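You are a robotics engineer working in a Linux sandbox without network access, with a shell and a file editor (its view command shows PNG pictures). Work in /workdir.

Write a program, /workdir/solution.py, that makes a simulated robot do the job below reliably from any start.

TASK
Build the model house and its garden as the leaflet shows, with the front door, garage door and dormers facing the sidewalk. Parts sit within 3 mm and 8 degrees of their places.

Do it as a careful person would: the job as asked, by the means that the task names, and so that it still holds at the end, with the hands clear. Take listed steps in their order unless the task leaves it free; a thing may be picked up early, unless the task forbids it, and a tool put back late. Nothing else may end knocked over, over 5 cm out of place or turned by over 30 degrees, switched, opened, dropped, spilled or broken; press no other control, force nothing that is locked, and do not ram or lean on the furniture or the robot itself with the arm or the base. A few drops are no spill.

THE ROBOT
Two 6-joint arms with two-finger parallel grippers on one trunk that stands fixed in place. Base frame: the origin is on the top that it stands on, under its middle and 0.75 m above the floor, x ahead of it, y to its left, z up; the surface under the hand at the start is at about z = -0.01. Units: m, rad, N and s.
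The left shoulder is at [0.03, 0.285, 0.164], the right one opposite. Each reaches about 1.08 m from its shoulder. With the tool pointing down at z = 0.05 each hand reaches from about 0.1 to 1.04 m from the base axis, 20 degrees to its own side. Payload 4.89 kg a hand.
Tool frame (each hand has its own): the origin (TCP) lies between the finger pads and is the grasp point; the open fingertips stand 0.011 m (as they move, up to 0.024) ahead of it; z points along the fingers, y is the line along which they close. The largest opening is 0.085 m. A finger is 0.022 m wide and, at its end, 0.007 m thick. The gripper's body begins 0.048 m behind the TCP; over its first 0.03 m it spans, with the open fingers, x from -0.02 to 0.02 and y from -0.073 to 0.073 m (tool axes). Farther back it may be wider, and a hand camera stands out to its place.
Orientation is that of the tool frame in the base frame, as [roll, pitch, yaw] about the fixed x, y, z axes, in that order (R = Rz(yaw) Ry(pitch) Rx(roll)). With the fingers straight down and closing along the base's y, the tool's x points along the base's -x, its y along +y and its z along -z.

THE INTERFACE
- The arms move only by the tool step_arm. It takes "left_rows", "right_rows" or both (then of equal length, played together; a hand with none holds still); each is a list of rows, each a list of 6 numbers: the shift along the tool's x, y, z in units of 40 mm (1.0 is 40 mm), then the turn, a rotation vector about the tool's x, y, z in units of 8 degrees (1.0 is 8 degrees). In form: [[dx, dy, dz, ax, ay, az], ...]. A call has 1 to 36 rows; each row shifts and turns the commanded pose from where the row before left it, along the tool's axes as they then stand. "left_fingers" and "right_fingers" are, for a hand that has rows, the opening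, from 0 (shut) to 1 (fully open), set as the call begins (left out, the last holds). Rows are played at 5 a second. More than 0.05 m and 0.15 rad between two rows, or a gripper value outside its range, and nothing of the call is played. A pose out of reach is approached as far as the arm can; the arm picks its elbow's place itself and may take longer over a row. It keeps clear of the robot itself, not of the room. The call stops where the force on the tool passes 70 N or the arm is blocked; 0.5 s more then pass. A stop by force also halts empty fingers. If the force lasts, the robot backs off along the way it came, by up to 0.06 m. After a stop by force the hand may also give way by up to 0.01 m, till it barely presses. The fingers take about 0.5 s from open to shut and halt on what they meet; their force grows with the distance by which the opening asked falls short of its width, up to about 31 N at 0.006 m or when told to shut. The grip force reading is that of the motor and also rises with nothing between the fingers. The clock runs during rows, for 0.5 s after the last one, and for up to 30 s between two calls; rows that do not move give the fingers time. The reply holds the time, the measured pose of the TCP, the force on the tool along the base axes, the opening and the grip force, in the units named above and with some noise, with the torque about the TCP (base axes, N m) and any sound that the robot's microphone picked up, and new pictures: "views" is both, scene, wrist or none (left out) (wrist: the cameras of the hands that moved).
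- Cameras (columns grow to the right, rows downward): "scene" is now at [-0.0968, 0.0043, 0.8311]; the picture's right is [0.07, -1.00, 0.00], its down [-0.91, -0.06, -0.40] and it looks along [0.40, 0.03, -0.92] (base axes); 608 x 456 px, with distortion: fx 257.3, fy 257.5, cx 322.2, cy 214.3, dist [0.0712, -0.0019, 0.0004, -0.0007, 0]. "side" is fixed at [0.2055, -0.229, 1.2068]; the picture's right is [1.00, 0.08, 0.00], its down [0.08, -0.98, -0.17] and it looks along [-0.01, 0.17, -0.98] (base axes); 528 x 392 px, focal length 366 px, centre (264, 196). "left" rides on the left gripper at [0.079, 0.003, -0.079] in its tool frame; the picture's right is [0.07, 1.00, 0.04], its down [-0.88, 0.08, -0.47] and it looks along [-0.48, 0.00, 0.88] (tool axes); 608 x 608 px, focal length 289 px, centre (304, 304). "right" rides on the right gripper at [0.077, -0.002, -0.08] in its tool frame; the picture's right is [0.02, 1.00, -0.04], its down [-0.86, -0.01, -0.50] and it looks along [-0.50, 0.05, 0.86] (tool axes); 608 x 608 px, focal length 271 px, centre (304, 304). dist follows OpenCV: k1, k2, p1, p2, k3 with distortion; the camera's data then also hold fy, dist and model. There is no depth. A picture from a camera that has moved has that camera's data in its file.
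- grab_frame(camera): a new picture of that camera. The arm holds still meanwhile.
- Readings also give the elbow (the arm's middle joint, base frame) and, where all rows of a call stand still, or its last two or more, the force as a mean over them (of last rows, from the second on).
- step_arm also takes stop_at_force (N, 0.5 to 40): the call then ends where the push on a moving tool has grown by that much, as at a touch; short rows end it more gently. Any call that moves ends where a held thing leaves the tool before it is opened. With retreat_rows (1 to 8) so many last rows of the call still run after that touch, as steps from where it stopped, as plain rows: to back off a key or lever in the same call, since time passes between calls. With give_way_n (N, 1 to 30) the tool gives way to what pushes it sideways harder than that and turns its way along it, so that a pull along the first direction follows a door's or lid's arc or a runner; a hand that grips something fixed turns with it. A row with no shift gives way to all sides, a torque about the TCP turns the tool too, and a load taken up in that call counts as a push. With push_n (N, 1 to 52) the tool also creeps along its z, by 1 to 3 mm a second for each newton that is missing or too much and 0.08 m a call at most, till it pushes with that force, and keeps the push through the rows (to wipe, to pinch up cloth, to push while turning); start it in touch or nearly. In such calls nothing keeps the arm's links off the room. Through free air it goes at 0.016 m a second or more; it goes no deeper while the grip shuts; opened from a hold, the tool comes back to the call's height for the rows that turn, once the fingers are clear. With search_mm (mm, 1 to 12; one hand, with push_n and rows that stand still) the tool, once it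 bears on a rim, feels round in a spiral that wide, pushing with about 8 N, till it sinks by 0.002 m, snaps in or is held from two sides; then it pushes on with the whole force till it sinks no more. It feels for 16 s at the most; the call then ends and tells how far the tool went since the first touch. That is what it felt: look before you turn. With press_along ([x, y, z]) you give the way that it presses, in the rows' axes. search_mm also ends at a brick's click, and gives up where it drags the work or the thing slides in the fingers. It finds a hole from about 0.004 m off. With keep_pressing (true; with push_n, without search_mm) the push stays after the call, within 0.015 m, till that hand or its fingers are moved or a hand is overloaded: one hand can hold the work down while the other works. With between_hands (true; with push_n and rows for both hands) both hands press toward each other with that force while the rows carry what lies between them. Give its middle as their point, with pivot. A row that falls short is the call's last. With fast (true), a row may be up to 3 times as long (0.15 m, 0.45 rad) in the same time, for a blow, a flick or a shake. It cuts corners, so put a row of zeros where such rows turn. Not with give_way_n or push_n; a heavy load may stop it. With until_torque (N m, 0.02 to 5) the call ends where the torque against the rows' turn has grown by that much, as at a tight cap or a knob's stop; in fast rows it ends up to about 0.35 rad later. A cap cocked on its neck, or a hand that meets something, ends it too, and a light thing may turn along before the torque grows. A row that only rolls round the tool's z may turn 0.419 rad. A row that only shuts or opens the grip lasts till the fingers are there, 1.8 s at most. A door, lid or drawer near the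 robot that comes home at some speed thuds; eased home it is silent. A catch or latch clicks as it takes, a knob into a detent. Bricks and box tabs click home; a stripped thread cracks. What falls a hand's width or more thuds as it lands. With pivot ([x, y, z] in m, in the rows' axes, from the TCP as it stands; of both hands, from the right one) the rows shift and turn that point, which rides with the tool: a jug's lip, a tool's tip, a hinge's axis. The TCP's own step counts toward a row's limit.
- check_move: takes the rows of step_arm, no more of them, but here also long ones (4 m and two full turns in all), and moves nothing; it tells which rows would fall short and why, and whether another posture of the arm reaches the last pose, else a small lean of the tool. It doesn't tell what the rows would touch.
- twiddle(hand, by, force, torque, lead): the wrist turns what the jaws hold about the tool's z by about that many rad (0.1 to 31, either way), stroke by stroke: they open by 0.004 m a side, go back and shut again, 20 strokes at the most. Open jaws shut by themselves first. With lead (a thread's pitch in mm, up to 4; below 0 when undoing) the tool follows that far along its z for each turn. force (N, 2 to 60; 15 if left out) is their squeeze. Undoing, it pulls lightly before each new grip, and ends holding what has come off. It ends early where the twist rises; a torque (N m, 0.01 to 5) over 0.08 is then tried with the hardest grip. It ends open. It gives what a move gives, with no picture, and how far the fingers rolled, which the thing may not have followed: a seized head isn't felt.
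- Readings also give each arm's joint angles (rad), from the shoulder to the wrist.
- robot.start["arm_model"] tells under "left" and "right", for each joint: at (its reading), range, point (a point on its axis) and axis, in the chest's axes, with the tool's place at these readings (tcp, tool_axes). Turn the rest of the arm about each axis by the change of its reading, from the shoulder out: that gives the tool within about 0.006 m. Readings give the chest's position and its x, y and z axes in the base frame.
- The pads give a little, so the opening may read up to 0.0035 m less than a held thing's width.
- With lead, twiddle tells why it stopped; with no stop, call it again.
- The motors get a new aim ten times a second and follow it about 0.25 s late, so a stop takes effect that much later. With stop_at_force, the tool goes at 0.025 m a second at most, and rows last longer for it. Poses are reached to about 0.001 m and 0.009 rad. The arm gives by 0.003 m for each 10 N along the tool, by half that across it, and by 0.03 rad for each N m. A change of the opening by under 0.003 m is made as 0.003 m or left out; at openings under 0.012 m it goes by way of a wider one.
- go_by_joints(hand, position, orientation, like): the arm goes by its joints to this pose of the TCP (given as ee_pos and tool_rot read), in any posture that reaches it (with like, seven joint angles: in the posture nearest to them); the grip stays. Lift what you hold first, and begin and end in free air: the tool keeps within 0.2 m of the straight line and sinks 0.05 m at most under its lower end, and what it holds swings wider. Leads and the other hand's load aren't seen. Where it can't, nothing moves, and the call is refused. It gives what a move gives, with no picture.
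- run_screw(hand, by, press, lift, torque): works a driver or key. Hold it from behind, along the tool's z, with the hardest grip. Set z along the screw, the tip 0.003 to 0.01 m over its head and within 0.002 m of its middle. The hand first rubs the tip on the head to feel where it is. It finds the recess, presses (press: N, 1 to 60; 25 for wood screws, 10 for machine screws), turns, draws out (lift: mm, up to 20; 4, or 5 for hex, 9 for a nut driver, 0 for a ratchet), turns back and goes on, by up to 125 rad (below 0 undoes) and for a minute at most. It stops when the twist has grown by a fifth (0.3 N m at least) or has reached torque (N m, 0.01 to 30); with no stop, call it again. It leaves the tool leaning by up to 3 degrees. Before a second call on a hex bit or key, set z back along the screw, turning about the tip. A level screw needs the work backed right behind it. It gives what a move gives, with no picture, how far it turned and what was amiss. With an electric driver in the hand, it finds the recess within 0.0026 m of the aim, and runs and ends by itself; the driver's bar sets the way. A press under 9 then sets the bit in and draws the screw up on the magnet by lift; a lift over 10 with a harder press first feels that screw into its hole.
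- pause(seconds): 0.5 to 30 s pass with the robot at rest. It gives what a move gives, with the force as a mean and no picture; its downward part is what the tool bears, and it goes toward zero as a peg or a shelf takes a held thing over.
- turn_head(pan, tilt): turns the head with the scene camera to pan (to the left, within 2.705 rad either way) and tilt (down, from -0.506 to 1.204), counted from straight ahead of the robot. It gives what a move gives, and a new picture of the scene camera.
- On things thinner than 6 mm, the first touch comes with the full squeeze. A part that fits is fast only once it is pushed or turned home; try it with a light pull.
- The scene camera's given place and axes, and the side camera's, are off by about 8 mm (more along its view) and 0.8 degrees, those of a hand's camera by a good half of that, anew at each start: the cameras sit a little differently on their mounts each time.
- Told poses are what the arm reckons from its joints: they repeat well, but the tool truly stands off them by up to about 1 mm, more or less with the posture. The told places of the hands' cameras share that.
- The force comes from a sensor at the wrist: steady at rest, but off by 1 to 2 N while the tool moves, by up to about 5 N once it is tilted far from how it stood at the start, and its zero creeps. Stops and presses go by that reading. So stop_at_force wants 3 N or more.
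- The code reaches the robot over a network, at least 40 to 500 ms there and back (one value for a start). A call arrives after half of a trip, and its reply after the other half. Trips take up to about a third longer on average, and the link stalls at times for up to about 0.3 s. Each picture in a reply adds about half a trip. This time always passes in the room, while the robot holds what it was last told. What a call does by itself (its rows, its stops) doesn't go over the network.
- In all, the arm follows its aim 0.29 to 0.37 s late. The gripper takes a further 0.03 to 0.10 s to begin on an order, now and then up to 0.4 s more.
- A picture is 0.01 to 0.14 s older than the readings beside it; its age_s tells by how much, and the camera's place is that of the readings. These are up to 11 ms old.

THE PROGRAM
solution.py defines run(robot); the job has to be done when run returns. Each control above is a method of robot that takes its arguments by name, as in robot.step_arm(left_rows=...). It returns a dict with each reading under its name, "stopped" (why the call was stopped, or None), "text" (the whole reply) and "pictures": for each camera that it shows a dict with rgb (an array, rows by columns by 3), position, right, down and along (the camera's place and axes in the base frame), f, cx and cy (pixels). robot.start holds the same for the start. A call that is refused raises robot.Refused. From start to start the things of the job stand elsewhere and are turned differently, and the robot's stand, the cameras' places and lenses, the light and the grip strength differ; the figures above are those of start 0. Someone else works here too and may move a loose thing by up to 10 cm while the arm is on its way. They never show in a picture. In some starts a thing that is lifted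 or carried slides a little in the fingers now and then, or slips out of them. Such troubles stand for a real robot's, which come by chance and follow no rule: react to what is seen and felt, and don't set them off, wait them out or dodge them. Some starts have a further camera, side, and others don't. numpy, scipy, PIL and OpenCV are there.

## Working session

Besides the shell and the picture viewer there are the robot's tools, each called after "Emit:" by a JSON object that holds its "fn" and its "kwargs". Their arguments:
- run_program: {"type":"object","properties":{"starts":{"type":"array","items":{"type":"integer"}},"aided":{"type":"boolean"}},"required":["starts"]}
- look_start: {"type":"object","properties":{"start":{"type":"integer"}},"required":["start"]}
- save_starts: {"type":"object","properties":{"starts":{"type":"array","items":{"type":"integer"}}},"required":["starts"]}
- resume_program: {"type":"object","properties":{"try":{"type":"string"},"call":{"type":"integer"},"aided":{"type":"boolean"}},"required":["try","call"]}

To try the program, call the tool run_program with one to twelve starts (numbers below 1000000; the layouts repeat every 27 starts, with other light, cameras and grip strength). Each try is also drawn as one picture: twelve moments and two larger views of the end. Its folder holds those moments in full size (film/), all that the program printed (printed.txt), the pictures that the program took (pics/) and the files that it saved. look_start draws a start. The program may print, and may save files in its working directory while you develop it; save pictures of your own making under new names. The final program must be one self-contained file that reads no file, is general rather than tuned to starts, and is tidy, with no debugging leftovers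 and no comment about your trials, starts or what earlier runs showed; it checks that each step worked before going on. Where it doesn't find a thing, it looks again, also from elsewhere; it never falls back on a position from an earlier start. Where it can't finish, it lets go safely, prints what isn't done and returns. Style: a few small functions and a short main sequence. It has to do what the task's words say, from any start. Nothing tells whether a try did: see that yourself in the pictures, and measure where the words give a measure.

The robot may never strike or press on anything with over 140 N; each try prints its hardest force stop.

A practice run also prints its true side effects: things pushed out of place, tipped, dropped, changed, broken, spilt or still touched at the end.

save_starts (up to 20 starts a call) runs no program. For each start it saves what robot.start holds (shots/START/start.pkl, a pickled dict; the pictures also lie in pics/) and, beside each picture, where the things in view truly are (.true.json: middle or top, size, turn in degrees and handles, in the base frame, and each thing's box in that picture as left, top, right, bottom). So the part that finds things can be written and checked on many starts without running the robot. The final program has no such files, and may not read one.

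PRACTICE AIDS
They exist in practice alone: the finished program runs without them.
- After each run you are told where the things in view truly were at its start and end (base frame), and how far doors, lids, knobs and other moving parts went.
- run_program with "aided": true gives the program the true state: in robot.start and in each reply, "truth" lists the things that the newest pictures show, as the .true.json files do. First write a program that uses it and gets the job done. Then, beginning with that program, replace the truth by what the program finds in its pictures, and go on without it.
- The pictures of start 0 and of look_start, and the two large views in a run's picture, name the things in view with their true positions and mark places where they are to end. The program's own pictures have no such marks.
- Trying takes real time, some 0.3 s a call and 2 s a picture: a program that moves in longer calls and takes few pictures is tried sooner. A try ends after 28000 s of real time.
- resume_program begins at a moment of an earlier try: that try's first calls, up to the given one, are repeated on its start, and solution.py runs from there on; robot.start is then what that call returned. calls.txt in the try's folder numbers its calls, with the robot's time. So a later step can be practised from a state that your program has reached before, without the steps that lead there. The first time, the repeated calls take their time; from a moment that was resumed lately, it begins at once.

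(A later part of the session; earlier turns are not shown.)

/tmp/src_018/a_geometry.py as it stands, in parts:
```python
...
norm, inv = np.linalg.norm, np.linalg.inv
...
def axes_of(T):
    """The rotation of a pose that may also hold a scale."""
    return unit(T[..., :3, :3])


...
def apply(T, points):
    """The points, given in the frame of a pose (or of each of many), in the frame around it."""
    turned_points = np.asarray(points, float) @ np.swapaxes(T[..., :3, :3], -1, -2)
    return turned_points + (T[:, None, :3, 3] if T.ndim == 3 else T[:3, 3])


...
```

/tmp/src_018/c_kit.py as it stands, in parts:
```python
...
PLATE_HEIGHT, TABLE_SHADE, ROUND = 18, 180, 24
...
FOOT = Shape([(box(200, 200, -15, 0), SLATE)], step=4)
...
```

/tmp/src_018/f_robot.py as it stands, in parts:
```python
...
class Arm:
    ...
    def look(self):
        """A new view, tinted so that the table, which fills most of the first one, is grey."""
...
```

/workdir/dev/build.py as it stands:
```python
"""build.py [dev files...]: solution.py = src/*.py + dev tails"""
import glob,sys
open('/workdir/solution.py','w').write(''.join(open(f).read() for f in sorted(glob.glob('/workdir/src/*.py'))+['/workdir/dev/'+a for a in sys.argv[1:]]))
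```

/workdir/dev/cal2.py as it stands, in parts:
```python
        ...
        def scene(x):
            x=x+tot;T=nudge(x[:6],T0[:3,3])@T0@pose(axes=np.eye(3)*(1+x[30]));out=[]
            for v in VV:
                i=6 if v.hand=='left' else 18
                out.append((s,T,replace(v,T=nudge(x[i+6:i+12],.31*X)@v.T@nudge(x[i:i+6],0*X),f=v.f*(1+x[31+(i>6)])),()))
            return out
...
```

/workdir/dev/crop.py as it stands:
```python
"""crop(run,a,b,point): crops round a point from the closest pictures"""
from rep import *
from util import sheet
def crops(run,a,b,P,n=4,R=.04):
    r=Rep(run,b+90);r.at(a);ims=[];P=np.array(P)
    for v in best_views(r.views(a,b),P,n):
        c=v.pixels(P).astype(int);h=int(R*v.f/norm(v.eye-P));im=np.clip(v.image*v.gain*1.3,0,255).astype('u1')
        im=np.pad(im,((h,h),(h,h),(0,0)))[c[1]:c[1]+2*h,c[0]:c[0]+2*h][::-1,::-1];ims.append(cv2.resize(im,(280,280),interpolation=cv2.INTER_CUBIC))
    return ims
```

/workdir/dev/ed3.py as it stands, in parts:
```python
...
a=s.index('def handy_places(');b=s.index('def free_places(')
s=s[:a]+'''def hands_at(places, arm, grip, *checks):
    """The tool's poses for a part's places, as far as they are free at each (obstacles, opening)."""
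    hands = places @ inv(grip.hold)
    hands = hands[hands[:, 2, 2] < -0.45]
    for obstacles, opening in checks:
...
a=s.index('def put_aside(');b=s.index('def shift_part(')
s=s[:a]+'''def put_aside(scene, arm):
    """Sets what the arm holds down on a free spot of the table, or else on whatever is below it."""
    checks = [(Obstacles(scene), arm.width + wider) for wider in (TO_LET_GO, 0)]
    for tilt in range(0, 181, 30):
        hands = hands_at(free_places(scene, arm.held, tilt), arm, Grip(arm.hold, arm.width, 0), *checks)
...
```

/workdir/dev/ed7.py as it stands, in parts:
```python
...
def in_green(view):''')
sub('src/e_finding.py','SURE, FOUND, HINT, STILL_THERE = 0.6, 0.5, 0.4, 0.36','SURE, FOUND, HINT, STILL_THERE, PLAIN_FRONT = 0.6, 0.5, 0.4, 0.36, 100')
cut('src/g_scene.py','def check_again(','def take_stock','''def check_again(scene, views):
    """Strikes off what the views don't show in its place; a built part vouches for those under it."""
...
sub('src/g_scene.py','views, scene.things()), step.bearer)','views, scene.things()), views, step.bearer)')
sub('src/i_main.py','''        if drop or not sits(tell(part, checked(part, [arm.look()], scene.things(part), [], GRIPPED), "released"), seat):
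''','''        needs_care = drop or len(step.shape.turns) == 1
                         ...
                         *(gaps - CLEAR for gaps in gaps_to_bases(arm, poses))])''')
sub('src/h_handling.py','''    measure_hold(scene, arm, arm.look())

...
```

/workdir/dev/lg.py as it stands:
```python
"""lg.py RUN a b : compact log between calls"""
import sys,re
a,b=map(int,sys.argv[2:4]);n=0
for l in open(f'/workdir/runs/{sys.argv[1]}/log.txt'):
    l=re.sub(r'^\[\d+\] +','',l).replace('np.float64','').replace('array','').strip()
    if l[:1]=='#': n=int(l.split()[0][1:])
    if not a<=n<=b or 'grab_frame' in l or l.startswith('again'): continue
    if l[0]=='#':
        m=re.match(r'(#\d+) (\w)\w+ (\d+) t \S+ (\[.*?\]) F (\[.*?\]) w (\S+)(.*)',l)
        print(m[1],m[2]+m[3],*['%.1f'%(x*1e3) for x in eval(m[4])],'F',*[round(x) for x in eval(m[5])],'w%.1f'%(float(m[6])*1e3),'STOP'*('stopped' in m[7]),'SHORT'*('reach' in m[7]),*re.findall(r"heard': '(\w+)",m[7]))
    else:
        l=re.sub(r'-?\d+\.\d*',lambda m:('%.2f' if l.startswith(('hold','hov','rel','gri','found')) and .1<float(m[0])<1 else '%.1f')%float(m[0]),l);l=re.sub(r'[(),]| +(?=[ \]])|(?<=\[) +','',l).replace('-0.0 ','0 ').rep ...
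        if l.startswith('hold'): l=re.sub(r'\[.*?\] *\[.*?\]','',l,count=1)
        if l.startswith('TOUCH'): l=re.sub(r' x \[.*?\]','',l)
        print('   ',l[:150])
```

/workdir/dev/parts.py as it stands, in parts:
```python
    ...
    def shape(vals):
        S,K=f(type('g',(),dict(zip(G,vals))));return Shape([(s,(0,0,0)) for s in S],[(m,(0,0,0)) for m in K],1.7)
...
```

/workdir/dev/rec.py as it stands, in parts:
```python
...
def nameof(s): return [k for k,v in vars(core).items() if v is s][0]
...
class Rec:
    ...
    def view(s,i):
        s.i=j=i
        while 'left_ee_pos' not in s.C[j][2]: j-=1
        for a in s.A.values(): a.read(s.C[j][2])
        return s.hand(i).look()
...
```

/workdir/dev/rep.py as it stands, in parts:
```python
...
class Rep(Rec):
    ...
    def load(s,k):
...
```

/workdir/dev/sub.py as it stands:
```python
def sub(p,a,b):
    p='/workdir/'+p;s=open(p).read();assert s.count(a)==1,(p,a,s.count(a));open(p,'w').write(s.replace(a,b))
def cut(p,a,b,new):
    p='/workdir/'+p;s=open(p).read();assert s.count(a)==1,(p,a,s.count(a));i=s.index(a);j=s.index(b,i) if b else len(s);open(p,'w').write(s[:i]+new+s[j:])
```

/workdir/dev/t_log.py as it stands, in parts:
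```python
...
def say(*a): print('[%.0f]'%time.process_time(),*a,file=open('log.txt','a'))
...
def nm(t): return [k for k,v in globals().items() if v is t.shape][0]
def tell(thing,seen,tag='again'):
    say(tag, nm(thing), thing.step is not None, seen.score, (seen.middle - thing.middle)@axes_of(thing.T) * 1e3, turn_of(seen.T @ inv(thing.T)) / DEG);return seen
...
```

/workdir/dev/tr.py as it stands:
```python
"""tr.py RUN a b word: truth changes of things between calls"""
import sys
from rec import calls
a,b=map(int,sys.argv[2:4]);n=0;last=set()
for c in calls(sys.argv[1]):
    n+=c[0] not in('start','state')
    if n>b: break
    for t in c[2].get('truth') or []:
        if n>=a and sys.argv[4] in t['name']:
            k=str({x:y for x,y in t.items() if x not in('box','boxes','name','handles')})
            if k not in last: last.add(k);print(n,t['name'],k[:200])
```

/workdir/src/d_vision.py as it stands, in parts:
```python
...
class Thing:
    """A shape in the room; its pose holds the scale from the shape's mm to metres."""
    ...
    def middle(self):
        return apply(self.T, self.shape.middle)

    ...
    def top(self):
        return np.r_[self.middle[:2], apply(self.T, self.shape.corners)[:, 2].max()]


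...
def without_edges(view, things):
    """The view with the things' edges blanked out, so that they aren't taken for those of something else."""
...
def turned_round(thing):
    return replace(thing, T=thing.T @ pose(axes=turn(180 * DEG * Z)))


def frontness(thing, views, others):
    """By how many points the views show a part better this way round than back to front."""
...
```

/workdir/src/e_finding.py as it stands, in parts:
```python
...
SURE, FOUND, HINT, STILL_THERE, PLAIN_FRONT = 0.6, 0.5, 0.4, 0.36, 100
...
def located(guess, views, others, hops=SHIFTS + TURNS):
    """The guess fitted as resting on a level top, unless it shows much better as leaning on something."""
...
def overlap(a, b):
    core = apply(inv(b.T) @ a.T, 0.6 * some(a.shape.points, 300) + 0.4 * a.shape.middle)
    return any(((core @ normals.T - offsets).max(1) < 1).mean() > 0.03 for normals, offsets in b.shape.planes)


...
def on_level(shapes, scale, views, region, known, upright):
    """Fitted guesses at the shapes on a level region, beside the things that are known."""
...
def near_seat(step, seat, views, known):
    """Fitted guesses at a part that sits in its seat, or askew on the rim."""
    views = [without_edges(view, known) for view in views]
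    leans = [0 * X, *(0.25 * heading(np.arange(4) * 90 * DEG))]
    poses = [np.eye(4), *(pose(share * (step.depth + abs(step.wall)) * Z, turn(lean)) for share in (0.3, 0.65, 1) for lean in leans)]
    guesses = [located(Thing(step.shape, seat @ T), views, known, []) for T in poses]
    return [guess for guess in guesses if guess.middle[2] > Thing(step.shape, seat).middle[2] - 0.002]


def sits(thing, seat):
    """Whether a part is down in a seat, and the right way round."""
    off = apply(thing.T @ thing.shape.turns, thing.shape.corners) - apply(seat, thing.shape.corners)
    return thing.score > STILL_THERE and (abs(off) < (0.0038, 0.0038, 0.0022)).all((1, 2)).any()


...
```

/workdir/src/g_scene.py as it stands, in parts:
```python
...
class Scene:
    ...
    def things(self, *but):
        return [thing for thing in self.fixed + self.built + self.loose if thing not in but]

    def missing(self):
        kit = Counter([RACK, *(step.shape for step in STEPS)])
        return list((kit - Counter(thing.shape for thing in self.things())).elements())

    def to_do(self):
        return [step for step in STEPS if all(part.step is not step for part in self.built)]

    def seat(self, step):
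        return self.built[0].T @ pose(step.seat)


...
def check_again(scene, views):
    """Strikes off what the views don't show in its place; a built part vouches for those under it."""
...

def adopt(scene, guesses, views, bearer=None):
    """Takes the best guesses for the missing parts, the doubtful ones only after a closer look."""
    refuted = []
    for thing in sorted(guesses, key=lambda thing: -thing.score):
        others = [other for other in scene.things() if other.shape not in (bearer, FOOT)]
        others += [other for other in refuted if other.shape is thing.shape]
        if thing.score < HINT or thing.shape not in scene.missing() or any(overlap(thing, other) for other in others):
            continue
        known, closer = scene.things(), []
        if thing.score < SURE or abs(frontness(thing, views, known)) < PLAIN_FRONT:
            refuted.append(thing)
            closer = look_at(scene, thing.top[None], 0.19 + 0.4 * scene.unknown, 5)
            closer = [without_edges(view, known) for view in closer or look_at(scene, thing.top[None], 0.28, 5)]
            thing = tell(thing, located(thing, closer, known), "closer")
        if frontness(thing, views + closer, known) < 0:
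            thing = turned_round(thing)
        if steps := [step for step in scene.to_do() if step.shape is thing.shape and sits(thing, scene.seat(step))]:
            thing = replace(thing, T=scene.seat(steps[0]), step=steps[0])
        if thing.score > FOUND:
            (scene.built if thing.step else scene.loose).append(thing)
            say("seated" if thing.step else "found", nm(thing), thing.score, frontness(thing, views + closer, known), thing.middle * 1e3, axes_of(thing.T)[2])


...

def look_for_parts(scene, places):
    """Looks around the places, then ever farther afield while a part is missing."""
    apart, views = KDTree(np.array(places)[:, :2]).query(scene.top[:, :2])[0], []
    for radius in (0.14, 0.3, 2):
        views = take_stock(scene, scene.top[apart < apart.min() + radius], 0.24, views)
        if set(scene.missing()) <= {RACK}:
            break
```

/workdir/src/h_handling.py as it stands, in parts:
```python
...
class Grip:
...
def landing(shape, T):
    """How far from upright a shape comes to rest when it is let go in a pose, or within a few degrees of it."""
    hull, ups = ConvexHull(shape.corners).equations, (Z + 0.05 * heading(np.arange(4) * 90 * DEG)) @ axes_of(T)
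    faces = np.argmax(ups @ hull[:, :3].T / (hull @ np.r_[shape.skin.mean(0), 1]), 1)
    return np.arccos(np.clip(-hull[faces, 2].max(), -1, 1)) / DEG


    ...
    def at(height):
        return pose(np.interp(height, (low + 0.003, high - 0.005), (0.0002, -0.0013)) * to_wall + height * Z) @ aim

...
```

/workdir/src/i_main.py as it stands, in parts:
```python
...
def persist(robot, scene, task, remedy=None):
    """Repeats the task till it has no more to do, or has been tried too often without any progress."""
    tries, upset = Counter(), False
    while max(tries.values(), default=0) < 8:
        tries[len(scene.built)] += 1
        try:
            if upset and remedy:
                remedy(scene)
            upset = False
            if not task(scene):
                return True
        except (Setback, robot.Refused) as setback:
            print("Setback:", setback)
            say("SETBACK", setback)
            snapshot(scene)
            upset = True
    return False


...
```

View /workdir/view/a.png

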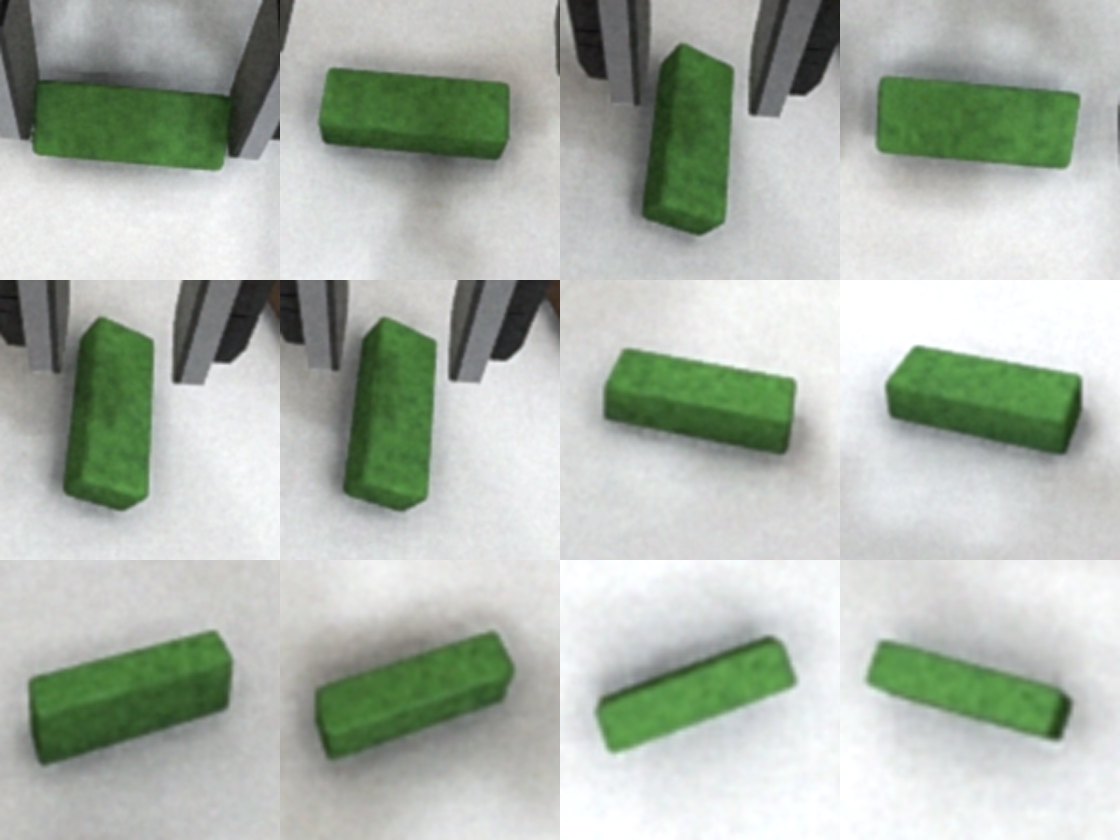

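```bash
cd /workdir/dev; cat > ed8.py <<'E'
from sub import *
cut('src/g_scene.py','def adopt(','def look_for_parts','''def adopt(scene, guesses, views, least):
    """Takes the best guesses for the missing parts, the doubtful ones only after a closer look."""
    refuted = []
    for guess in sorted(guesses, key=lambda thing: -thing.score):
        thing, known, closer = replace(guess, step=None), scene.things(), []
        others = [other for other in known if other.shape not in (guess.step and guess.step.bearer, FOOT)]
        others += [other for other in refuted if other.shape is thing.shape]
        if thing.score < least or thing.shape not in scene.missing() or any(overlap(thing, other) for other in others):
            continue
        if thing.score < SURE or abs(frontness(thing, views, known)) < PLAIN_FRONT:
            refuted.append(thing)
            closer = look_at(scene, thing.top[None], 0.19 + 0.4 * scene.unknown, 5)
            closer = [without_edges(view, known) for view in closer or look_at(scene, thing.top[None], 0.28, 5)]
            thing = tell(thing, located(thing, closer, known), "closer")
        if frontness(thing, views + closer, known) < 0:
            thing = turned_round(thing)
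        if steps := [step for step in scene.to_do() if step.shape is thing.shape and sits(thing, scene.seat(step))]:
            thing = replace(thing, T=scene.seat(steps[0]), step=steps[0])
        if thing.score > FOUND:
            (scene.built if thing.step else scene.loose).append(thing)
            say("seated" if thing.step else "found", nm(thing), thing.score, frontness(thing, views + closer, known), thing.middle * 1e3, axes_of(thing.T)[2])


def take_stock(scene, spots, distance, views=()):
    """Looks over a stretch of the table and brings the lists of things up to date; gives the views."""
    def resting(height, upright=False):
        region = spots * (X + Y) + (scene.table + height * scene.scale) * Z
        return on_level(scene.missing(), scene.scale, views, region, scene.things(), upright)

    views = look_at(scene, spots, distance, 3, views)
    check_again(scene, views)
    for _ in range(2):
        if len(scene.missing()) > 2:
            adopt(scene, resting(0, upright=True), views, SURE)
    if scene.missing():
        in_seats = [guess for step in scene.to_do() if step.shape in scene.missing()
                    for guess in near_seat(step, scene.seat(step), views, scene.things())]
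        adopt(scene, resting(0) + resting(PLATE_HEIGHT) + in_seats, views, HINT)
    return views


''')
sub('src/e_finding.py','''    return [guess for guess in guesses if guess.middle[2] > Thing(step.shape, seat).middle[2] - 0.002]''','''    return [replace(guess, step=step) for guess in guesses if guess.middle[2] > apply(seat, step.shape.middle)[2] - 0.002]''')
sub('src/h_handling.py','(Z + 0.05 * heading','(Z + 0.1 * heading')
sub('src/i_main.py','default=0) < 8','default=0) < 12')
E
python3 ed8.py; cat > q31.py <<'E'
"""replay take_stock on recorded views: RUN a b [names to strike]"""
from rep import *
def test(run,a,b,strike=(),survey=False):
    r=Rep(run,b+80)
    if survey: r.load(0)
    else: r.at(a)
    sc=r.scene;V=r.views(a,b) if not survey else [r.view(i) for i in r.pics if i<r.states[0]]
    if survey: sc.loose=[]
    for n,P in strike:
        sc.loose=[t for t in sc.loose if nm(t)!=n]
    calls=[]
    def look_at(scene,spots,distance,times,views=()):
        if len(spots)==1: calls.append(1)
        return V
    core.look_at=look_at;out=[]
    core.say=lambda *a:out.append(' '.join(str(np.round(x,2)) if not isinstance(x,str) else x for x in a)) if not survey or a[2]<.62 or a[-1][2]<.99 else 0
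    spots=sc.top if survey else sc.top[norm(sc.top[:,:2]-strike[0][1],axis=1)<.14]
    t=time.process_time();take_stock(sc,spots,.24);print(run,a,out,'missing',[nameof(s) for s in sc.missing()],'closer',len(calls),'%.0fs'%(time.process_time()-t),flush=True)
    return r
if __name__=='__main__':
    test('019_start213',402,420,[('HEDGE',(.37,-.43))])
    test('019_start213',456,480,[('HEDGE',(.26,-.03))])
    test('019_start213',521,532,[('HEDGE',(.31,.22))])
    test('019_start213',548,559,[('HEDGE',(.31,.22))])
    test('019_start190',462,480,[('X',(.285,-.28))])
    test('019_start196',284,300,[('X',(.15,-.14))])
    for s in (190,192,196): test('019_start%d'%s,1,130,survey=True)
E
python3 q31.py
```

```text
019_start213 402 ['found HEDGE 0.8 inf [ 370.76 -427.82    3.17] [0. 1. 0.]'] missing [] closer 0 4s
019_start213 456 ['found HEDGE 0.65 inf [257.92 -30.88  19.76] [0. 1. 0.]'] missing [] closer 0 14s
019_start213 521 ['found HEDGE 0.83 inf [314.83 222.59   3.17] [0. 1. 0.]'] missing [] closer 0 4s
019_start213 548 ['found HEDGE 0.91 inf [314.97 222.99   3.17] [0. 1. 0.]'] missing [] closer 0 5s
019_start190 462 [] missing ['DORMER'] closer 1 9s
019_start196 284 ['found COLUMN 0.84 inf [ 130.48 -128.95   -0.71] [0. 1. 0.]'] missing [] closer 0 8s
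019_start190 1 ['found PORCH_ROOF 0.62 inf [ 632.71 -258.12    7.91] [0. 0. 1.]', 'found GARAGE_ROOF 0.61 inf [263.94 431.85  10.86] [0. 0. 1.]'] missing [] closer 0 23s
019_start192 1 ['found COLUMN 0.6 inf [ 355.61 -339.01    9.96] [0. 0. 1.]'] missing [] closer 1 59s
019_start196 1 ['found DORMER 0.61 inf [ 287.03 -299.68    9.66] [0. 0. 1.]'] missing [] closer 0 26s
```

```bash
cd /workdir/dev; python3 tr.py 019_start190 459 520 dormer | cut -c1-150; python3 lg.py 019_start190 459 516 | grep -v "^#" | cut -c1-140
```

```text
459 dormer {'centre': [0.39, -0.209, 0.014], 'size': [0.022, 0.02, 0.032], 'yaw': 47.0, 'tilt': 0, 'foot_top_z': [-0.002, 0.03]}
459 dormer {'centre': [0.285, -0.28, 0.014], 'size': [0.022, 0.02, 0.032], 'yaw': 134.0, 'tilt': 0, 'foot_top_z': [-0.002, 0.03]}
460 dormer {'centre': [0.389, -0.209, 0.032], 'size': [0.022, 0.02, 0.032], 'yaw': 47.0, 'tilt': 0, 'foot_top_z': [0.016, 0.048]}
461 dormer {'centre': [0.407, -0.225, 0.008], 'size': [0.022, 0.02, 0.032], 'yaw': 47.0, 'tilt': 90, 'foot_top_z': [-0.002, 0.018]}
497 dormer {'centre': [0.407, -0.224, 0.008], 'size': [0.022, 0.02, 0.032], 'yaw': 48.0, 'tilt': 90, 'foot_top_z': [-0.002, 0.018]}
499 dormer {'centre': [0.407, -0.224, 0.033], 'size': [0.022, 0.02, 0.032], 'yaw': 48.0, 'tilt': 90, 'foot_top_z': [0.023, 0.043]}
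500 dormer {'centre': [0.332, 0.077, 0.156], 'size': [0.022, 0.02, 0.032], 'yaw': 101.0, 'tilt': 2, 'foot_top_z': [0.14, 0.173]}
502 dormer {'centre': [0.332, 0.078, 0.138], 'size': [0.022, 0.02, 0.032], 'yaw': 101.0, 'tilt': 2, 'foot_top_z': [0.122, 0.154]}
503 dormer {'centre': [0.332, 0.078, 0.138], 'size': [0.022, 0.02, 0.032], 'yaw': 101.0, 'tilt': 2, 'foot_top_z': [0.122, 0.155]}
504 dormer {'centre': [0.331, 0.077, 0.136], 'size': [0.022, 0.02, 0.032], 'yaw': 101.0, 'tilt': 2, 'foot_top_z': [0.12, 0.152]}
505 dormer {'centre': [0.332, 0.077, 0.114], 'size': [0.022, 0.02, 0.032], 'yaw': 101.0, 'tilt': 27, 'foot_top_z': [0.095, 0.133]}
507 dormer {'centre': [0.327, 0.076, 0.111], 'size': [0.022, 0.02, 0.032], 'yaw': 101.0, 'tilt': 25, 'foot_top_z': [0.093, 0.13]}
    gripped 0.73 [-0.2 1.3 0.0] 21.6 21.6
    FAULT DORMER 19
    SETBACK harness slip
    closer DORMER False 0.5 [-0.8 0.3 0.0] [ 0 0 -88.7]
    closer DORMER False 0.5 [0.8 0.3 0.0] [ 0 0 178.1]
    found DORMER 0.70 inf [407.8 -224.2 7.9] [0 1.0 0.0]
    ===== left dormer
    hover 0.70 [0 -0.3 0.0]
    gripped 0.72 [-0.1 1.1 -0.1] 21.6 21.6
    hold SAME 0.82 0.82 
    hold SAME 0.82 0.82 
    TOUCH left dormer 0 left 32.5 drop [4.4] off [-0.2 -0.2 32.0] seat [0 -0.1 0.3] aside [0 0 0.0] right
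    hold SLID 0.62 0.73 
    TOUCH left dormer 1 left 1.9 drop [4.4] off [0.4 -0.8 1.9] seat [-0.3 0 0.1] aside [0 0 0.0] right
    STRUCK DORMER
    SETBACK a part isn't in its place
```

```bash
cd /workdir/dev; python3 lg.py 019_start196 322 360 | cut -c1-140;  python3 tr.py 019_start196 325 360 column | cut -c1-150
```

```text
#322 l21 318.3 -31.4 61.8 F 2 -2 -3 w10.8  
    hold SAME 0.79 0.79 
    TOUCH left column 0 left 14.1 drop [0.0] off [0.1 0.4 13.6] seat [-0.3 -0.1 0.5] aside [0 0 0.0] left
#324 l9 316.9 -31.5 58.3 F 1 -1 -3 w10.8  
#325 l16 318.0 -30.2 48.0 F 1 -1 -2 w10.8 STOP 
    hold SAME 0.63 0.63 
    TOUCH left column 1 left -0.2 drop [0.0] off [-0.6 0.1 -0.2] seat [-0.6 -0.2 0.5] aside [0 0 0.0] left
#327 l5 318.0 -30.2 48.0 F 1 -1 -3 w16.7  
#328 l6 318.6 -30.1 88.0 F 1 0 -4 w16.7  
    released COLUMN True 0.82 [-0.7 0.56 -0.0] [0 0 -0.0]
    ===== right column
#330 l36 164.8 901.9 354.8 F 1 2 0 w16.7  
#331 l15 -303.6 730.2 356.2 F 1 1 0 w16.7  
#332 r33 241.2 -568.5 72.8 F 1 0 0 w22.4  
    hover 0.72 [-0.8 -0.1 0.0]
#334 r14 240.4 -568.7 38.0 F 0 0 0 w22.4  
#335 r5 240.6 -568.7 37.9 F 0 0 0 w10.8  
    gripped 0.54 [0 0.11 0.0] 10.8 10.3
#337 r4 240.3 -568.7 57.5 F 0 0 -1 w10.8  
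#338 r36 324.6 -70.0 103.9 F 0 0 -1 w10.8  
#339 r1 324.6 -70.0 104.0 F 0 0 0 w10.8  
    hold SAME 0.69 0.69 
#341 r21 326.5 -71.1 69.0 F 0 0 -1 w10.8  
    hold SLID 0.72 0.82 
    TOUCH right column 0 left 17.5 drop [0.0] off [0.9 2.4 17.0] seat [-0.6 -0.5 -0.1] aside [0 0 0.0] right
#343 r16 324.4 -70.1 62.8 F -1 0 1 w10.8  
#344 r17 324.3 -70.2 62.8 F 0 0 0 w10.8 STOP 
    hold SLID 0.61 0.79 
    TOUCH right column 1 left 8.5 drop [0.0] off [0.5 -0.4 8.2] seat [-0.4 -0.6 0.0] aside [0 0 0.0] right
#346 r12 324.0 -68.8 65.0 F 0 0 -1 w10.8  
#347 r16 323.9 -68.8 62.9 F 0 0 0 w10.8 STOP 
    hold SLID 0.60 0.73 
    TOUCH right column 2 left 8.0 drop [0.0] off [-0.5 -0.8 7.7] seat [-0.4 -0.8 -0.0] aside [-0.2 -0.4 0.0] right
#349 r10 324.8 -70.0 65.1 F 0 0 0 w10.8  
#350 r16 324.6 -69.9 62.0 F 0 0 0 w10.8 STOP 
    hold SAME 0.70 0.70 
    TOUCH right column 3 left 7.1 drop [0.0] off [0.4 0.2 6.9] seat [-0.2 -0.6 0.1] aside [0.6 0.2 0.0] right
#352 r10 325.4 -69.4 63.8 F 0 0 0 w10.8  
#353 r14 325.5 -69.5 62.8 F 0 0 -1 w10.8 STOP 
    hold SAME 0.71 0.71 
    TOUCH right column 4 left 7.7 drop [0.0] off [-0.2 0.9 7.5] seat [-0.5 -1.0 0.1] aside [-0.7 0.4 0.0] right
#355 r10 323.4 -69.0 64.6 F 0 1 -1 w10.8  
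#356 r15 323.8 -69.1 62.5 F 0 0 0 w10.8 STOP 
    hold SAME 0.67 0.67 
    TOUCH right column 5 left 7.6 drop [0.0] off [-0.4 -0.7 7.4] seat [-0.3 -1.2 0.1] aside [0.3 -0.8 0.0] right
#358 r10 325.8 -71.1 64.6 F 0 0 -1 w10.8  
#359 r15 324.3 -70.7 61.5 F 0 0 -1 w10.8 STOP 
    hold SAME 0.69 0.69 
    TOUCH right column 6 left 6.6 drop [0.0] off [0.7 -0.1 6.4] seat [0.2 -0.8 0.1] aside [0.4 0.9 0.0] right
325 porch column {'centre': [0.235, -0.566, 0.013], 'size': [0.011, 0.011, 0.039], 'yaw': -39.0, 'tilt': 0, 'foot_top_z': [-0.006, 0.033]}
325 porch column {'centre': [0.34, -0.034, 0.031], 'size': [0.011, 0.011, 0.039], 'yaw': -10.0, 'tilt': 180, 'foot_top_z': [0.011, 0.05]}
327 porch column {'centre': [0.34, -0.035, 0.031], 'size': [0.011, 0.011, 0.039], 'yaw': -11.0, 'tilt': 180, 'foot_top_z': [0.011, 0.05]}
335 porch column {'centre': [0.235, -0.566, 0.013], 'size': [0.011, 0.011, 0.039], 'yaw': -32.0, 'tilt': 0, 'foot_top_z': [-0.006, 0.033]}
337 porch column {'centre': [0.235, -0.565, 0.033], 'size': [0.011, 0.011, 0.039], 'yaw': -32.0, 'tilt': 0, 'foot_top_z': [0.014, 0.053]}
338 porch column {'centre': [0.332, -0.071, 0.08], 'size': [0.011, 0.011, 0.039], 'yaw': 170.0, 'tilt': 0, 'foot_top_z': [0.06, 0.099]}
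341 porch column {'centre': [0.333, -0.072, 0.045], 'size': [0.011, 0.011, 0.039], 'yaw': 170.0, 'tilt': 0, 'foot_top_z': [0.025, 0.064]}
343 porch column {'centre': [0.333, -0.072, 0.039], 'size': [0.011, 0.011, 0.039], 'yaw': 170.0, 'tilt': 5, 'foot_top_z': [0.019, 0.059]}
346 porch column {'centre': [0.332, -0.07, 0.041], 'size': [0.011, 0.011, 0.039], 'yaw': 170.0, 'tilt': 3, 'foot_top_z': [0.021, 0.061]}
347 porch column {'centre': [0.332, -0.07, 0.039], 'size': [0.011, 0.011, 0.039], 'yaw': 170.0, 'tilt': 3, 'foot_top_z': [0.019, 0.059]}
349 porch column {'centre': [0.333, -0.071, 0.041], 'size': [0.011, 0.011, 0.039], 'yaw': 170.0, 'tilt': 3, 'foot_top_z': [0.022, 0.061]}
350 porch column {'centre': [0.333, -0.071, 0.038], 'size': [0.011, 0.011, 0.039], 'yaw': 170.0, 'tilt': 3, 'foot_top_z': [0.019, 0.058]}
352 porch column {'centre': [0.334, -0.071, 0.04], 'size': [0.011, 0.011, 0.039], 'yaw': 169.0, 'tilt': 3, 'foot_top_z': [0.02, 0.06]}
353 porch column {'centre': [0.333, -0.071, 0.039], 'size': [0.011, 0.011, 0.039], 'yaw': 169.0, 'tilt': 3, 'foot_top_z': [0.019, 0.058]}
355 porch column {'centre': [0.331, -0.07, 0.041], 'size': [0.011, 0.011, 0.039], 'yaw': 170.0, 'tilt': 3, 'foot_top_z': [0.021, 0.061]}
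356 porch column {'centre': [0.332, -0.07, 0.039], 'size': [0.011, 0.011, 0.039], 'yaw': 170.0, 'tilt': 3, 'foot_top_z': [0.019, 0.058]}
358 porch column {'centre': [0.334, -0.072, 0.041], 'size': [0.011, 0.011, 0.039], 'yaw': 169.0, 'tilt': 3, 'foot_top_z': [0.021, 0.06]}
359 porch column {'centre': [0.332, -0.072, 0.038], 'size': [0.011, 0.011, 0.039], 'yaw': 169.0, 'tilt': 3, 'foot_top_z': [0.018, 0.057]}
```

```bash
cd /workdir/dev; python3 build.py t_log.py; df -h /workdir | tail -1
```

```text
/dev/vda        252G   13G   69G  16% /
```

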